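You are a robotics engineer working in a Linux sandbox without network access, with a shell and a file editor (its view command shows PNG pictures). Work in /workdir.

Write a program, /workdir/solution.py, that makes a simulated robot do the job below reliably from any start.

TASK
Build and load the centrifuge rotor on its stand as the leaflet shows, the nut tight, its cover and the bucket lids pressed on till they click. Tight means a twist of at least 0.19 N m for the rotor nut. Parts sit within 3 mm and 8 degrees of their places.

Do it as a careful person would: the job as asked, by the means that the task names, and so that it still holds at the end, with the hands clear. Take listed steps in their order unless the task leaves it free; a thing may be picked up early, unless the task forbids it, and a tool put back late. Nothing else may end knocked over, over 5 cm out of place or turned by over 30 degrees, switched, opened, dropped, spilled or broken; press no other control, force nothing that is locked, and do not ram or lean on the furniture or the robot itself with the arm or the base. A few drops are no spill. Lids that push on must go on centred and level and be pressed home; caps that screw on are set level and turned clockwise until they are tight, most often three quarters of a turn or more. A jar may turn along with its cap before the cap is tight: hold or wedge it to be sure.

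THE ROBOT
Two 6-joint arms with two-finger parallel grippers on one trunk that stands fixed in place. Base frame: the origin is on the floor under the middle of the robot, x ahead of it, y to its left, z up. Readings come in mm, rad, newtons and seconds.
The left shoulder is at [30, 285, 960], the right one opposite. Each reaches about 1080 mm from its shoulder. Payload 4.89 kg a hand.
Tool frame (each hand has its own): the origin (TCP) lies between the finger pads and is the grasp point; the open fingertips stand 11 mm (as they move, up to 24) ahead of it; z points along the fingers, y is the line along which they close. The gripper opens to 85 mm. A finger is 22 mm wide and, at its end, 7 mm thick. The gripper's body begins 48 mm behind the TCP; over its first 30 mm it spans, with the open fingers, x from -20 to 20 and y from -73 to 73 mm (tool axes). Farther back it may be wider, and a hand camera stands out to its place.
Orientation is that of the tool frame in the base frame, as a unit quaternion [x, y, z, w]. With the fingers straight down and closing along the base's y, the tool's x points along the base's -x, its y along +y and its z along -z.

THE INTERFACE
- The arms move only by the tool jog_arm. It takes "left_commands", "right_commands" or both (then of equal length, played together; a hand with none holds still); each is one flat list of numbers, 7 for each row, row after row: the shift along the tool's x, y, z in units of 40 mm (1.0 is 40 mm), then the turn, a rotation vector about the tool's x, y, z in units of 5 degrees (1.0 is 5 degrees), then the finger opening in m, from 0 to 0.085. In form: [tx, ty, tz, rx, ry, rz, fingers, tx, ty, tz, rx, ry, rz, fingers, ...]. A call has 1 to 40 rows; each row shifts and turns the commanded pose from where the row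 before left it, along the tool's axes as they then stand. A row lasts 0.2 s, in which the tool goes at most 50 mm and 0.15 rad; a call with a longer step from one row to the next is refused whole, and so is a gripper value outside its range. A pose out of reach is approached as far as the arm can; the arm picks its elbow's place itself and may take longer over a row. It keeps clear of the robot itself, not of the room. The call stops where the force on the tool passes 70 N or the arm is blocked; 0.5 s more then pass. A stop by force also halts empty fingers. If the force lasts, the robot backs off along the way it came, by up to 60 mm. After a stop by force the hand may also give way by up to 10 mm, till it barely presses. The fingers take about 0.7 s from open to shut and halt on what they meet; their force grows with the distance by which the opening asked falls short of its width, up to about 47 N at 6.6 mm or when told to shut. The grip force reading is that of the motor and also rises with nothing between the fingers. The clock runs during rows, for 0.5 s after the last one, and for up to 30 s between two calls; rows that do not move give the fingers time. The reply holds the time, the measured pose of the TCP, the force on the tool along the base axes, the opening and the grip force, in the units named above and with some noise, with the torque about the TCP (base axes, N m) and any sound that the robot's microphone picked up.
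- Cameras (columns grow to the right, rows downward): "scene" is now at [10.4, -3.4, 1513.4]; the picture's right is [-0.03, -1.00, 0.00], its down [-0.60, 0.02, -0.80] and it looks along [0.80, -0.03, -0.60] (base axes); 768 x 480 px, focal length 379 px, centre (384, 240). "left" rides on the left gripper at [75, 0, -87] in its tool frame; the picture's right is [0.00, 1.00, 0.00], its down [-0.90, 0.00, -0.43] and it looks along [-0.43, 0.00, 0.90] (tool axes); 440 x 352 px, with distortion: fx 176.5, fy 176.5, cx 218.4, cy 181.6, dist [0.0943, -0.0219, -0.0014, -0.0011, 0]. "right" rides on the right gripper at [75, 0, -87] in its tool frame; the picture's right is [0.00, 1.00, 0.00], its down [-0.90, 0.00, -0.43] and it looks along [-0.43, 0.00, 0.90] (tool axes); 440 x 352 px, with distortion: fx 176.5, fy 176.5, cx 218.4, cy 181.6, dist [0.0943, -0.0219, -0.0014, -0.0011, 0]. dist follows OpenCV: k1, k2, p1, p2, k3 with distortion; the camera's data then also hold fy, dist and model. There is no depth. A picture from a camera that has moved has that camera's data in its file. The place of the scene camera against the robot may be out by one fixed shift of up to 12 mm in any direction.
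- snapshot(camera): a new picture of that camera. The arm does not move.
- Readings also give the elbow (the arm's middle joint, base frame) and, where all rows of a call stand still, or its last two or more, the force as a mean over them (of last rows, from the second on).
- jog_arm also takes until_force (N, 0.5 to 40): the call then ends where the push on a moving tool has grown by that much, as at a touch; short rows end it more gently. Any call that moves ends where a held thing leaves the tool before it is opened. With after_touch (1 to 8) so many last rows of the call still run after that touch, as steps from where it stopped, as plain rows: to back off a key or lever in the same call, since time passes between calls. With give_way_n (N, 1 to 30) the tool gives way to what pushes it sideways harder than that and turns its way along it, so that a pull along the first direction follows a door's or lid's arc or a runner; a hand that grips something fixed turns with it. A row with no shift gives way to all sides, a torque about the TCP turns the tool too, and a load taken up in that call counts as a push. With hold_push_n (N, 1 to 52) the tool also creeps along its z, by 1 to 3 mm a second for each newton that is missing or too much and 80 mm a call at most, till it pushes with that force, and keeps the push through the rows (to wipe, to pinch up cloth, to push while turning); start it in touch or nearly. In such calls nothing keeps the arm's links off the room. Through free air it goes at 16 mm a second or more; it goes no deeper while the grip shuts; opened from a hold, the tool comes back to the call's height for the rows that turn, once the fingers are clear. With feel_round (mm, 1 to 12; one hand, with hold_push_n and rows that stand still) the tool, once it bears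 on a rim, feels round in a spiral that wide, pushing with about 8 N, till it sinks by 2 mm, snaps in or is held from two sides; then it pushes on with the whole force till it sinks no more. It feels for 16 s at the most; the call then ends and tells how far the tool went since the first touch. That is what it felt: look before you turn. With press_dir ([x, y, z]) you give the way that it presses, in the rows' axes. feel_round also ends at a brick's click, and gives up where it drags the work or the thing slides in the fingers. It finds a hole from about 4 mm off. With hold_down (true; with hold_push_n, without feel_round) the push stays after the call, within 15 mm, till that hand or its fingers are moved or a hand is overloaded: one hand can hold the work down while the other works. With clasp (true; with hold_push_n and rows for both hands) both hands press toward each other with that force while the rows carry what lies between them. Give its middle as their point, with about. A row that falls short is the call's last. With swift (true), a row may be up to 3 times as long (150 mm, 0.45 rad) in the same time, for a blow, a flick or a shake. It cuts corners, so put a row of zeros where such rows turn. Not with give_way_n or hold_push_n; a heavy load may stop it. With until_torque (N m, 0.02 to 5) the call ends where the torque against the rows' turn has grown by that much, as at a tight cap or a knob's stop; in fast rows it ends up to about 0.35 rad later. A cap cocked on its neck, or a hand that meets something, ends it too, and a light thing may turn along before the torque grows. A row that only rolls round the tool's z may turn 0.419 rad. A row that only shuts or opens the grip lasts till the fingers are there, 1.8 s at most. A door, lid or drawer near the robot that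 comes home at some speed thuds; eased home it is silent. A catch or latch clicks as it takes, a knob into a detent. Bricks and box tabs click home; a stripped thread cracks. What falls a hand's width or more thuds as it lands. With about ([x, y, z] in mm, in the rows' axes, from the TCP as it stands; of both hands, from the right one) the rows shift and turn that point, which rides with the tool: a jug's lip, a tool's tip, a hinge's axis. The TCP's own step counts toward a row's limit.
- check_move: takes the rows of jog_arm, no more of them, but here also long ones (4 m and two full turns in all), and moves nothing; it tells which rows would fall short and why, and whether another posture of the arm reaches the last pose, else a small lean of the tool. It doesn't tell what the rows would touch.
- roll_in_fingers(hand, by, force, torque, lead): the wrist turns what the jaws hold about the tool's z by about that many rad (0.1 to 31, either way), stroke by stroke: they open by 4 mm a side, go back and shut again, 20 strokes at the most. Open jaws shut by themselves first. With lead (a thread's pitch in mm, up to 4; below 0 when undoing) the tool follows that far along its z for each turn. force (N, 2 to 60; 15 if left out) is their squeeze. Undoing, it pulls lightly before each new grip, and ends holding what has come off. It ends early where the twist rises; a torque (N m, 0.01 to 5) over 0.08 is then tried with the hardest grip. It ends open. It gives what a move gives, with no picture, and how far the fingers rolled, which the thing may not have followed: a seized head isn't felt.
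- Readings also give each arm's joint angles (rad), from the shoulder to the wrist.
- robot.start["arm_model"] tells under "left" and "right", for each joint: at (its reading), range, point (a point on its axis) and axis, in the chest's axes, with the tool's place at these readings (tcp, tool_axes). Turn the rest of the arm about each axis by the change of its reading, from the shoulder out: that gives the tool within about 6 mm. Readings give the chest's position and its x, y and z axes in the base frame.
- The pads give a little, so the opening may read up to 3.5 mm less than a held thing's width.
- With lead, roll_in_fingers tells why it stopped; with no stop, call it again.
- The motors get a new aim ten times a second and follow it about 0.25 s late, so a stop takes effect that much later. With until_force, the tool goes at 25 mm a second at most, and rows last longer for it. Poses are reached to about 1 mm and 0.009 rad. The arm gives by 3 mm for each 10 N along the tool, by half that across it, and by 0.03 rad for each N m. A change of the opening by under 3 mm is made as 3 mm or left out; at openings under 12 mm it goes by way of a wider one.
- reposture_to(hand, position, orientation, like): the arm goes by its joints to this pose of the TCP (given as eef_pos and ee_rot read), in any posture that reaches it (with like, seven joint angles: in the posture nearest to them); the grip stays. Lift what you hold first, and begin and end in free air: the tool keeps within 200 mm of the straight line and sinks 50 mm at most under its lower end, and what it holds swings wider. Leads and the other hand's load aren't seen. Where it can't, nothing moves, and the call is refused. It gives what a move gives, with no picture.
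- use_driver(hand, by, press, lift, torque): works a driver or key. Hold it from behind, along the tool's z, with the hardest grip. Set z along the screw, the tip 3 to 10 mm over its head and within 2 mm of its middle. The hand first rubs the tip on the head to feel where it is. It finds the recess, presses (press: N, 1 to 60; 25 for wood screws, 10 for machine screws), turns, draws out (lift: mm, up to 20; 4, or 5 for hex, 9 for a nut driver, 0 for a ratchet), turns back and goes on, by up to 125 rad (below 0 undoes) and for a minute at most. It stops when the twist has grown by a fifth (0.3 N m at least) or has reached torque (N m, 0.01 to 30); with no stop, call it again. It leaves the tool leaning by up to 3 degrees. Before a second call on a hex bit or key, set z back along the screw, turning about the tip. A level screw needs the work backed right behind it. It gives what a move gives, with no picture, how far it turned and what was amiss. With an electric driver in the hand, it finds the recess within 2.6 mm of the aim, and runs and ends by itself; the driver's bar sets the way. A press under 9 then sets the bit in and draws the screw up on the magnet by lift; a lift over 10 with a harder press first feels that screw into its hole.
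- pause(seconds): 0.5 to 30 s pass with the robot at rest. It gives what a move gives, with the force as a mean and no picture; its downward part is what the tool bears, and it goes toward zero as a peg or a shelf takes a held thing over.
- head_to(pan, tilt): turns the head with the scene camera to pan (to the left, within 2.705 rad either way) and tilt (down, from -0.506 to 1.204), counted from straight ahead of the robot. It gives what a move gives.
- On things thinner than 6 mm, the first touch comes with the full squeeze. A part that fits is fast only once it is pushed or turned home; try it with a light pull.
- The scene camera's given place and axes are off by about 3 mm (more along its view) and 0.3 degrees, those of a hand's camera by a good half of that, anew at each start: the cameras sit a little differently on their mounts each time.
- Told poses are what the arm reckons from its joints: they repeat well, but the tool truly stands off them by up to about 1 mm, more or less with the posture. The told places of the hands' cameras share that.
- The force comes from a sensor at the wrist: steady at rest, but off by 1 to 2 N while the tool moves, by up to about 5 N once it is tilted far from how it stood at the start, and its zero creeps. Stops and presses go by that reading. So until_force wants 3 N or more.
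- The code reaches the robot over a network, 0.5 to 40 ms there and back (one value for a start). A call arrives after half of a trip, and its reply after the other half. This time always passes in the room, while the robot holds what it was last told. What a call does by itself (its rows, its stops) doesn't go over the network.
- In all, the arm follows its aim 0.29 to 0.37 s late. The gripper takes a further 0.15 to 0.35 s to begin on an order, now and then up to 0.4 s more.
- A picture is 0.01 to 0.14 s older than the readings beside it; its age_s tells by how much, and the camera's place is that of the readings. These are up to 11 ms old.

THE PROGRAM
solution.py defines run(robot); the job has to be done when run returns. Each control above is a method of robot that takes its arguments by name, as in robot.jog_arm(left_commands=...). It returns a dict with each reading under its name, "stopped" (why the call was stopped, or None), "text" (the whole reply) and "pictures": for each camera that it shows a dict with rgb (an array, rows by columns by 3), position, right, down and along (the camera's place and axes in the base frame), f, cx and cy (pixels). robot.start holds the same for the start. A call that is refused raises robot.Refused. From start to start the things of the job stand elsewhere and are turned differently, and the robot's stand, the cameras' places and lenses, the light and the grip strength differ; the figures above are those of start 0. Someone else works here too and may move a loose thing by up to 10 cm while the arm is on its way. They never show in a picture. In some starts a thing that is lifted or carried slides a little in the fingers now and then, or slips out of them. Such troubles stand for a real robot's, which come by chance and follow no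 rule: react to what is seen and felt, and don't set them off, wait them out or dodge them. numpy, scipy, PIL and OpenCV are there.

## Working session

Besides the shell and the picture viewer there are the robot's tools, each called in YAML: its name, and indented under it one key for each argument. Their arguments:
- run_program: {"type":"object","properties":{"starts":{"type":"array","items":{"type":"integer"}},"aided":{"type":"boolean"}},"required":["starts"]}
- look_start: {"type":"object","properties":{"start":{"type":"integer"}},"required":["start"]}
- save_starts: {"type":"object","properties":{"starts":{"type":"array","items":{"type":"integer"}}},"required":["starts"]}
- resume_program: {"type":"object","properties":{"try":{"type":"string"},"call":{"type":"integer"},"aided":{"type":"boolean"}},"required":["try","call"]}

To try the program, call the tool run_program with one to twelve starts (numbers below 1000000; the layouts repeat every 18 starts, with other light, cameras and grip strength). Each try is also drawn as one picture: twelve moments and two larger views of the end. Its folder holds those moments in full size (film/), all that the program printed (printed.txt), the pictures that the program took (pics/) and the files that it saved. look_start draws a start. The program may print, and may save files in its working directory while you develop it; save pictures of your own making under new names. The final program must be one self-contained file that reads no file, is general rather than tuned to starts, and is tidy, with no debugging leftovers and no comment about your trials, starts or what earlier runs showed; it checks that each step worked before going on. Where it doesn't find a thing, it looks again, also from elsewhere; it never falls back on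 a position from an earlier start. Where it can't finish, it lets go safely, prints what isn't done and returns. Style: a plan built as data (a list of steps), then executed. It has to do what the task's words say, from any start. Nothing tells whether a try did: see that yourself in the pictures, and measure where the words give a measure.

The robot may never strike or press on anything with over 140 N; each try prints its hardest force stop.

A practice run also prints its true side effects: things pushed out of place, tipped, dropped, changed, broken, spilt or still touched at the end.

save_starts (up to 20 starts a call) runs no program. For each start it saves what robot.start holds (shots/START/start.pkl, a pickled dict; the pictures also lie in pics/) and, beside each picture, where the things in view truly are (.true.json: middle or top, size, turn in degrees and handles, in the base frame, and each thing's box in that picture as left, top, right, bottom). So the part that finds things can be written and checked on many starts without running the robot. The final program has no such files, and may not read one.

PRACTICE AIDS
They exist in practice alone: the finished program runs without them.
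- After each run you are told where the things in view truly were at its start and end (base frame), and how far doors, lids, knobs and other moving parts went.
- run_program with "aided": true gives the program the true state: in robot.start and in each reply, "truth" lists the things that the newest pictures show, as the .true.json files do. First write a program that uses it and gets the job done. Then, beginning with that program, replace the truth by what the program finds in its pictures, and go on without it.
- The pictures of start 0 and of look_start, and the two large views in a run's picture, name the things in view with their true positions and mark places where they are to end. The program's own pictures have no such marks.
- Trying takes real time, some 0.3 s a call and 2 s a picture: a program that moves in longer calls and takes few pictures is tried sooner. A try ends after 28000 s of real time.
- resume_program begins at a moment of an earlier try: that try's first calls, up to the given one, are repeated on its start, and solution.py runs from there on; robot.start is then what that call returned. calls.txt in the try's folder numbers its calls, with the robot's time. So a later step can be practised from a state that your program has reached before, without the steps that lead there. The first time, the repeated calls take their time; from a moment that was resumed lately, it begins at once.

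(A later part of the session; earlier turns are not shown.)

View /workdir/tmp/a.png

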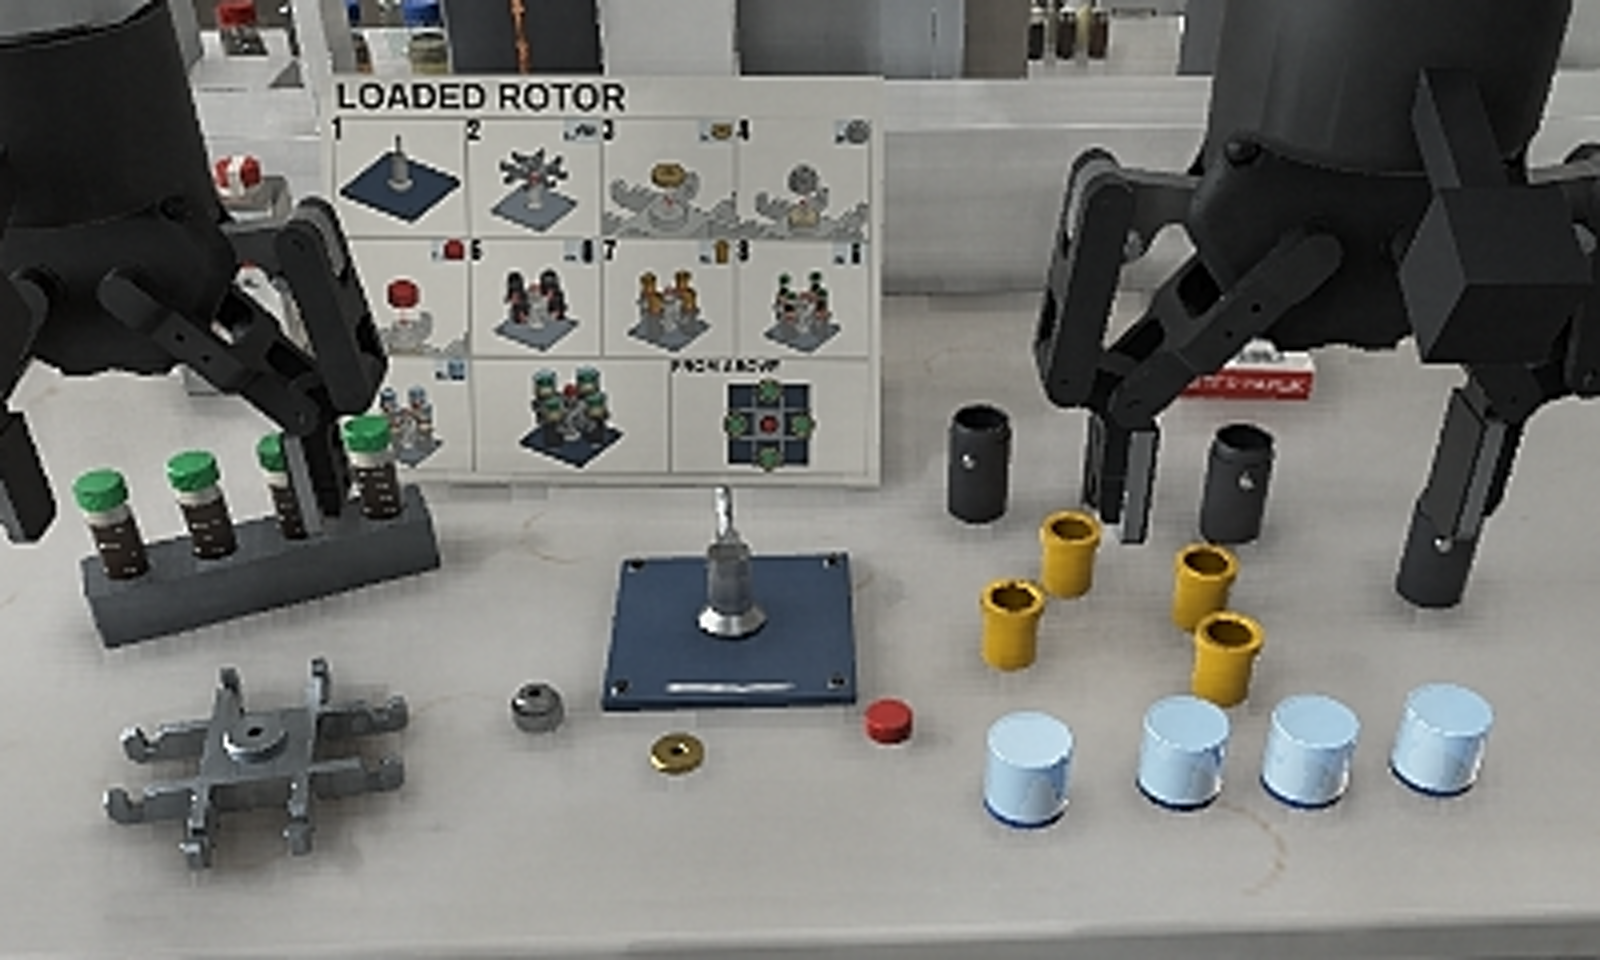

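View /workdir/tmp/b.png

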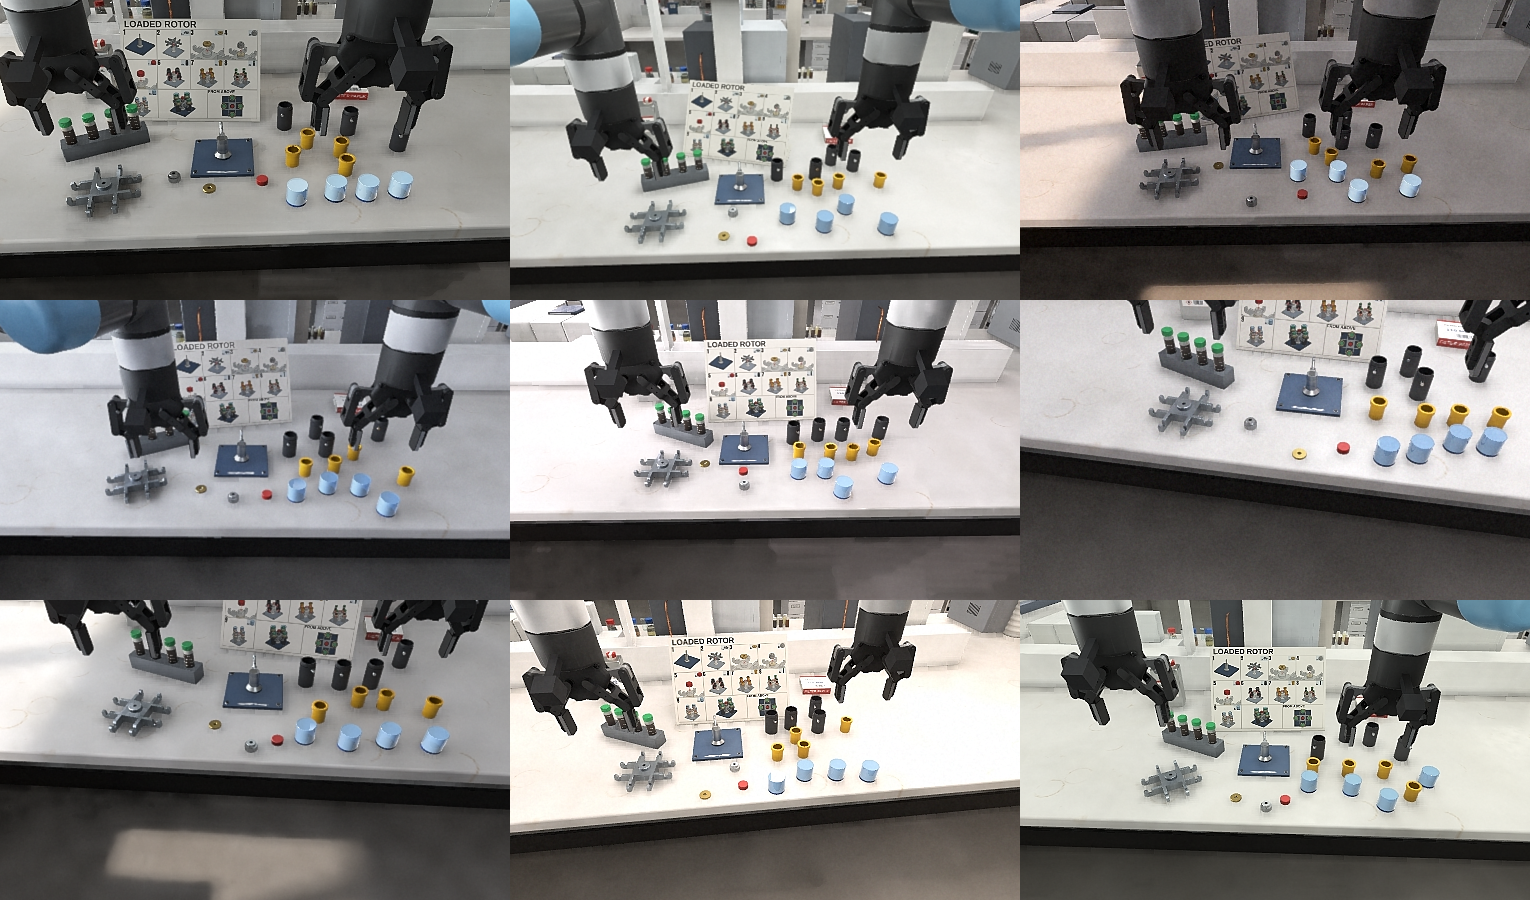

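View /workdir/tmp/c.png

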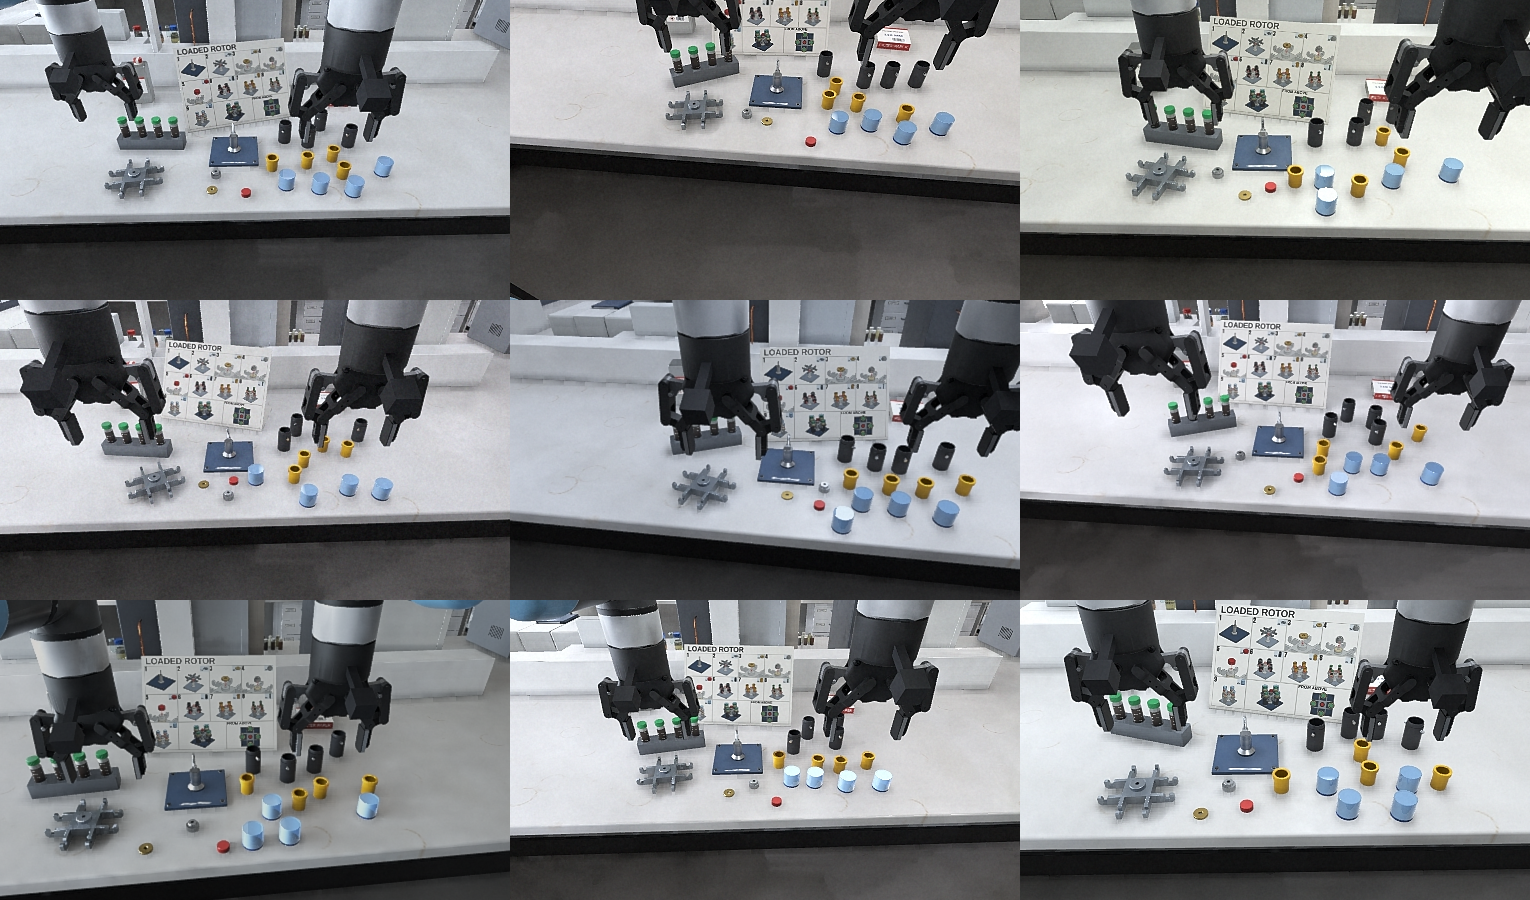

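```bash
cd /workdir; mkdir -p dev; cat > dev/base.py <<'EOF'
import math, pickle, time
import numpy as np, cv2
from scipy.spatial.transform import Rotation as Rot

DOWN = np.array([[-1.,0,0],[0,1,0],[0,0,-1]])
def Rz(a): return Rot.from_euler('z', a, degrees=True).as_matrix()
def Ry(a): return Rot.from_euler('y', a, degrees=True).as_matrix()
def Rx(a): return Rot.from_euler('x', a, degrees=True).as_matrix()
def down(yaw=0., pitch=0.): return Rz(yaw) @ Ry(-pitch) @ DOWN

class Arm:
    def __init__(s, robot, side):
        s.robot, s.side = robot, side
        s.read(robot.start); s.sync(); s.grip = min(85., s.opening)
    def read(s, r):
        s.r = r
        s.p = np.array(r[s.side+'_eef_pos'], float)
        s.R = Rot.from_quat(r[s.side+'_ee_rot']).as_matrix()
        s.opening = r[s.side+'_opening']
        s.F = np.array(r[s.side+'_wrist_force']); s.T = np.array(r[s.side+'_wrist_torque'])
    def sync(s): s.cp, s.cR = s.p.copy(), s.R.copy()
    def rows(s, p, R, step=40., turn=0.12):
        d = p - s.cp; w = Rot.from_matrix(s.cR.T @ R).as_rotvec()
        n = max(1, math.ceil(np.linalg.norm(d)/step), math.ceil(np.linalg.norm(w)/turn))
        out = []; Rk = s.cR
        for k in range(n):
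            out.append(list(Rk.T @ d / n / 40) + list(np.degrees(w)/n/5) + [s.grip/1000])
            Rk = Rk @ Rot.from_rotvec(w/n).as_matrix()
        s.cp, s.cR = np.array(p, float), R
        return out
    def jog(s, rows, **kw):
        for i in range(0, len(rows), 40):
            r = s.robot.jog_arm(**{s.side+'_commands': [float(v) for row in rows[i:i+40] for v in row]}, **kw)
            s.read(r)
            if r['stopped']:
                s.sync(); break
        return r
    def go(s, p, R=None, step=40., still=0, **kw):
        rows = s.rows(np.array(p, float), s.cR if R is None else R, step)
        return s.jog(rows + [[0]*6+[s.grip/1000]]*still, **kw)
    def fingers(s, w):
        s.grip = w
        return s.jog([[0]*6+[w/1000]])
    def snap(s, name=None):
        r = s.robot.snapshot(camera=s.side); s.read(r)
        if name: pickle.dump(dict(r), open(name+'.pkl','wb'))
        return r['pictures'][s.side]
EOF
cat dev/base.py - > solution.py <<'EOF'

def run(robot):
    L, Rr = Arm(robot,'left'), Arm(robot,'right')
    print(robot.start.get('truth'))
    t=time.time()
    r = Rr.go([450,-450,1250]); print(time.time()-t, r.keys(), list(r.get('pictures',{}).keys())); print(r['text'])
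    r = L.go([450,450,1250]); print(r['text'])
    r = robot.head_to(pan=0.0, tilt=0.6); print(list(r.get('pictures',{}).keys()))
    r = robot.snapshot(camera='scene'); print(r['text']); pickle.dump(dict(r), open('scene.pkl','wb'))
    k=0
    for p,R in [([850,80,1180],down(0,75)),([900,150,1150],down(0,75)),([900,10,1150],down(0,75)),([900,150,1090],down(0,70)),([900,10,1090],down(0,70)),
                ([800,40,1100],down(0,30)),([830,40,1060],down(0,0)),([700,324,1030],down(0,0)),([700,324,980],down(0,0)),([660,324,980],down(0,40)),
                ([736,168,960],down(0,0)),([697,80,950],down(0,0)),([717,-48,950],down(0,0)),([717,-48,1100],down(0,0)),([876,397,1100],down(0,0)),([876,397,1050],down(0,0))]:
        r = L.go(p,R); print(p, L.p, r['stopped'], r['clock'])
        L.snap('L%02d'%k); k+=1
    L.go([600,450,1250],down())
    k=0
    for p,R in [([800,-250,1150],down()),([967,-128,1020],down()),([789,-131,1020],down()),([640,-180,1000],down()),([847,-429,1020],down())]:
        r = Rr.go(p,R); print(p, Rr.p, r['stopped'], r['clock'])
        Rr.snap('R%02d'%k); k+=1
EOF
```

```text
(no output)
```

run_program:
  starts: [0]
  aided: true

```text
start 0: the program crashed; ended at 10 s after 6 calls; force stops 0; side effects: none; picture: runs/003_start0/film.png
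truly, at the start (base frame, mm): centrifuge rotor middle [693.0, 324.0, 916.0], turned -81.0 degrees; clamp washer middle [697.0, 80.0, 903.0], turned -97.0 degrees; rotor bucket middle [967.0, -128.0, 939.0], turned -112.0 degrees; tube sleeve middle [868.0, -181.0, 923.0], turned -119.0 degrees; crude oil tube middle [854.0, 449.0, 956.0], turned -67.0 degrees; rotor bucket middle [977.0, -231.0, 939.0], turned -100.0 degrees; tube sleeve middle [789.0, -131.0, 923.0], turned -98.0 degrees; crude oil tube middle [876.0, 397.0, 956.0], turned -67.0 degrees; rotor bucket middle [931.0, -310.0, 939.0], turned -95.0 degrees; tube sleeve middle [823.0, -263.0, 923.0], turned -91.0 degrees; crude oil tube middle [898.0, 346.0, 956.0], turned -67.0 degrees; rotor bucket middle [847.0, -429.0, 939.0], turned -113.0 degrees; tube sleeve middle [746.0, -260.0, 923.0], turned -100.0 degrees; crude oil tube middle [920.0, 295.0, 956.0], turned -67.0 degrees; rotor nut middle [736.0, 168.0, 910.0], turned -83.0 degrees; nut cover middle [717.0, -48.0, 906.0], turned -66.0 degrees
truly, at the end (base frame, mm): centrifuge rotor middle [693.0, 324.0, 916.0], turned -81.0 degrees; clamp washer middle [697.0, 80.0, 903.0], turned -97.0 degrees; rotor bucket middle [967.0, -128.0, 939.0], turned -112.0 degrees; tube sleeve middle [868.0, -181.0, 923.0], turned -119.0 degrees; rotor bucket middle [977.0, -231.0, 939.0], turned -100.0 degrees; tube sleeve middle [789.0, -131.0, 923.0], turned -98.0 degrees; rotor bucket middle [931.0, -310.0, 939.0], turned -95.0 degrees; tube sleeve middle [823.0, -263.0, 923.0], turned -91.0 degrees; rotor bucket middle [847.0, -429.0, 939.0], turned -113.0 degrees; tube sleeve middle [746.0, -260.0, 923.0], turned -100.0 degrees; rotor nut middle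 [736.0, 168.0, 910.0], turned -83.0 degrees; nut cover middle [717.0, -48.0, 906.0], turned -66.0 degrees; bucket lid middle [650.0, -124.0, 924.0], turned -94.0 degrees; bucket lid middle [661.0, -216.0, 924.0], turned -108.0 degrees; bucket lid middle [659.0, -289.0, 924.0], turned -99.0 degrees; bucket lid middle [666.0, -369.0, 924.0], turned -106.0 degrees
pening', 'right_gripper_force', 'right_joint angles', 'right_elbow', "right joints allow a turn about the tool's z of", 'chest position', 'chest axes', 'head pan, tilt', 'truth', 'pictures']) []
clock: 2.5
left_eef_pos: [429.3, 201.6, 1251.6]
left_ee_rot: [0.0, 1.0, 0.0, 0.0]
left_wrist_force: [0.1, -0.1, -0.2]
left_wrist_torque: [0.01, 0.01, -0.01]
left_opening: 85.1
left_gripper_force: 0.2
left_joint angles: [0.216, -0.161, 0.0, 1.435, 1.276, 1.571, 0.216]
left_elbow: [-8.0, 428.0, 1379.9]
right_eef_pos: [449.6, -449.7, 1250.0]
right_ee_rot: [0.0, 1.0, 0.003, -0.001]
right_wrist_force: [-0.2, 0.5, 0.0]
right_wrist_torque: [-0.08, -0.05, 0.0]
right_opening: 85.1
right_gripper_force: 0.0
right_joint angles: [-0.429, -0.251, 0.0, 1.51, 1.255, 1.566, -0.429]
right_elbow: [-33.1, -370.0, 1372.1]
right joints allow a turn about the tool's z of: [3.491, -2.618]
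chest position: [0.0, -0.1, 960.1]
chest axes: [[1.0, 0.0, 0.0], [0.0, 1.0, 0.0], [0.0, 0.0, 1.0]]
head pan, tilt: [-0.035, 0.648]
clock: 4.6
left_eef_pos: [449.9, 450.1, 1250.5]
left_ee_rot: [0.0, 1.0, -0.002, 0.0]
left_wrist_force: [0.2, -0.3, -0.2]
left_wrist_torque: [0.06, 0.01, -0.01]
left_opening: 85.1
left_gripper_force: 0.1
left_joint angles: [-0.429, -0.251, 0.0, 1.508, 1.257, 1.567, -0.429]
left_elbow: [-33.0, 370.1, 1372.0]
right_eef_pos: [449.7, -449.9, 1250.0]
right_ee_rot: [0.0, 1.0, 0.002, 0.0]
right_wrist_force: [-0.5, 0.9, -0.2]
right_wrist_torque: [-0.13, -0.09, 0.01]
right_opening: 85.1
right_gripper_force: 0.0
right_joint angles: [-0.429, -0.251, 0.0, 1.51, 1.257, 1.567, -0.428]
right_elbow: [-33.1, -370.0, 1372.1]
left joints allow a turn about the tool's z of: [2.618, -3.491]
chest position: [0.0, -0.1, 960.1]
chest axes: [[1.0, 0.0, 0.0], [0.0, 1.0, 0.0], [0.0, 0.0, 1.0]]
head pan, tilt: [-0.035, 0.648]
[]
taken
[850, 80, 1180] [ 850.3   81.  1180.9] None 10.1
Traceback (most recent call last):
  File "solution.py", line 62, in run
    L.snap('L%02d'%k); k+=1
    ~~~~~~^^^^^^^^^^^
  File "solution.py", line 45, in snap
    r = s.robot.snapshot(camera=s.side); s.read(r)
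                                         ~~~~~~^^^
  File "solution.py", line 17, in read
    s.p = np.array(r[s.side+'_eef_pos'], float)
                   ~^^^^^^^^^^^^^^^^^^^
KeyError: 'left_eef_pos'
```

```bash
cd /workdir; sed -i 's/r = s.robot.snapshot(camera=s.side); s.read(r)/r = s.robot.snapshot(camera=s.side)/; s/pickle.dump(dict(r), open(name/pickle.dump(dict(r, p=s.p, R=s.R, opening=s.opening), open(name/' dev/base.py solution.py; sed -i "s/; print(r\['text'\])//; /print(robot.start.get/d" solution.py; ls -R runs/003_start0 | head -40; cat runs/003_start0/calls.txt | cut -c1-200
```

```text
runs/003_start0:
calls.txt
film
film.png
pics
printed.txt
scene.pkl
solution.py

runs/003_start0/film:
00_0s.png
01_0s.png
02_6s.png
03_6s.png
04_6s.png
05_6s.png
06_6s.png
07_6s.png
08_6s.png
09_6s.png
10_10s.png
11_10s.png

runs/003_start0/pics:
000_left.json
000_left.png
000_right.json
000_right.png
000_scene.json
000_scene.png
005_scene.json
005_scene.png
007_left.json
007_left.png
1 2.5 s jog_arm
2 4.6 s jog_arm
3 5.6 s head_to
4 5.6 s snapshot
5 10.1 s jog_arm
6 10.1 s snapshot
```

run_program:
  starts: [0]
  aided: true

```text
start 0: the program ran to its end; ended at 53 s after 47 calls; force stops 0; side effects: none; picture: runs/004_start0/film.png
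truly, at the start (base frame, mm): centrifuge rotor middle [693.0, 324.0, 916.0], turned -81.0 degrees; clamp washer middle [697.0, 80.0, 903.0], turned -97.0 degrees; rotor bucket middle [967.0, -128.0, 939.0], turned -112.0 degrees; tube sleeve middle [868.0, -181.0, 923.0], turned -119.0 degrees; crude oil tube middle [854.0, 449.0, 956.0], turned -67.0 degrees; rotor bucket middle [977.0, -231.0, 939.0], turned -100.0 degrees; tube sleeve middle [789.0, -131.0, 923.0], turned -98.0 degrees; crude oil tube middle [876.0, 397.0, 956.0], turned -67.0 degrees; rotor bucket middle [931.0, -310.0, 939.0], turned -95.0 degrees; tube sleeve middle [823.0, -263.0, 923.0], turned -91.0 degrees; crude oil tube middle [898.0, 346.0, 956.0], turned -67.0 degrees; rotor bucket middle [847.0, -429.0, 939.0], turned -113.0 degrees; tube sleeve middle [746.0, -260.0, 923.0], turned -100.0 degrees; crude oil tube middle [920.0, 295.0, 956.0], turned -67.0 degrees; rotor nut middle [736.0, 168.0, 910.0], turned -83.0 degrees; nut cover middle [717.0, -48.0, 906.0], turned -66.0 degrees
truly, at the end (base frame, mm): centrifuge rotor middle [693.0, 324.0, 916.0], turned -81.0 degrees; clamp washer middle [697.0, 80.0, 903.0], turned -97.0 degrees; rotor bucket middle [967.0, -128.0, 939.0], turned -112.0 degrees; tube sleeve middle [868.0, -181.0, 923.0], turned -119.0 degrees; crude oil tube middle [854.0, 449.0, 956.0], turned -67.0 degrees; rotor bucket middle [977.0, -231.0, 939.0], turned -100.0 degrees; tube sleeve middle [789.0, -131.0, 923.0], turned -98.0 degrees; crude oil tube middle [876.0, 397.0, 956.0], turned -67.0 degrees; rotor bucket middle [931.0, -310.0, 939.0], turned -95.0 degrees; tube sleeve middle [823.0, -263.0, 923.0], turned -91.0 degrees; crude oil tube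 middle [898.0, 346.0, 956.0], turned -67.0 degrees; rotor bucket middle [847.0, -429.0, 939.0], turned -113.0 degrees; tube sleeve middle [746.0, -260.0, 923.0], turned -100.0 degrees; crude oil tube middle [920.0, 295.0, 956.0], turned -67.0 degrees; rotor nut middle [736.0, 168.0, 910.0], turned -83.0 degrees; nut cover middle [717.0, -48.0, 906.0], turned -66.0 degrees
1.2053897380828857 dict_keys(['stopped', 'text', 'clock', 'left_eef_pos', 'left_ee_rot', 'left_wrist_force', 'left_wrist_torque', 'left_opening', 'left_gripper_force', 'left_joint angles', 'left_elbow', 'right_eef_pos', 'right_ee_rot', 'right_wrist_force', 'right_wrist_torque', 'right_opening', 'right_gripper_force', 'right_joint angles', 'right_elbow', "right joints allow a turn about the tool's z of", 'chest position', 'chest axes', 'head pan, tilt', 'truth', 'pictures']) []
[]
[850, 80, 1180] [ 850.3   81.  1180.9] None 10.1
[900, 150, 1150] [ 899.9  149.8 1150.9] None 12.3
[900, 10, 1150] [ 901.    10.9 1150.4] None 14.7
[900, 150, 1090] [ 900.1  149.7 1090.8] None 17.1
[900, 10, 1090] [ 901.2   11.5 1090.7] None 19.6
[800, 40, 1100] [ 801.3   40.4 1099.8] None 22.4
[830, 40, 1060] [ 829.5   40.8 1062.1] None 24.1
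[700, 324, 1030] [ 699.5  325.  1027.7] None 26.6
[700, 324, 980] [700.9 324.7 978. ] None 27.7
[660, 324, 980] [661.3 324.3 977.6] None 29.6
[736, 168, 960] [737.4 168.4 959.4] None 31.5
[697, 80, 950] [699.6  80.9 948.4] None 32.8
[717, -48, 950] [718.2 -47.7 949.4] None 34.3
[717, -48, 1100] [ 715.1  -47.1 1098.7] None 35.8
[876, 397, 1100] [ 873.6  398.3 1101.4] None 38.9
[876, 397, 1050] [ 875.   397.5 1052.5] None 40.0
[800, -250, 1150] [ 799.4 -250.  1149.5] None 45.3
[967, -128, 1020] [ 866.6 -200.3 1096.3] None 46.8
[789, -131, 1020] [ 688.3 -204.  1095.7] None 48.6
[640, -180, 1000] [ 538.9 -252.1 1075.1] None 50.1
[847, -429, 1020] [ 746.4 -501.9 1096.1] None 52.6
```

```bash
cd /workdir; cat > dev/mont.py <<'EOF'
import sys,pickle,cv2,numpy as np
def load(f):
    r=pickle.load(open(f,'rb'))
    p=list(r['pictures'].values())[0] if 'pictures' in r else r
    return p
def mont(files,out,cols=2,sc=2,flip=False):
    ims=[]
    for f in files:
        im=(load(f)['rgb'][:,:,::-1] if f.endswith('pkl') else cv2.imread(f))
        if flip: im=im[::-1,::-1]
        im=cv2.resize(im,None,fx=sc,fy=sc,interpolation=cv2.INTER_CUBIC).copy()
        cv2.putText(im,f.split('/')[-1],(5,15),0,0.5,(0,255,255),1)
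        ims.append(im)
    h=max(i.shape[0] for i in ims);w=max(i.shape[1] for i in ims)
    ims=[cv2.copyMakeBorder(i,0,h-i.shape[0],0,w-i.shape[1],0) for i in ims]
    while len(ims)%cols: ims.append(ims[0]*0)
    cv2.imwrite(out,np.vstack([np.hstack(ims[i:i+cols]) for i in range(0,len(ims),cols)]))
if __name__=='__main__':
    mont(sys.argv[5:],sys.argv[1],int(sys.argv[2]),float(sys.argv[3]),sys.argv[4]=='1')
EOF
d=runs/004_start0; python3 dev/mont.py tmp/a.png 2 2 1 $d/L0[1-4].pkl;  python3 dev/mont.py tmp/b.png 2 2 1 $d/L0[5-9].pkl $d/L10.pkl
```

```text
(no output)
```

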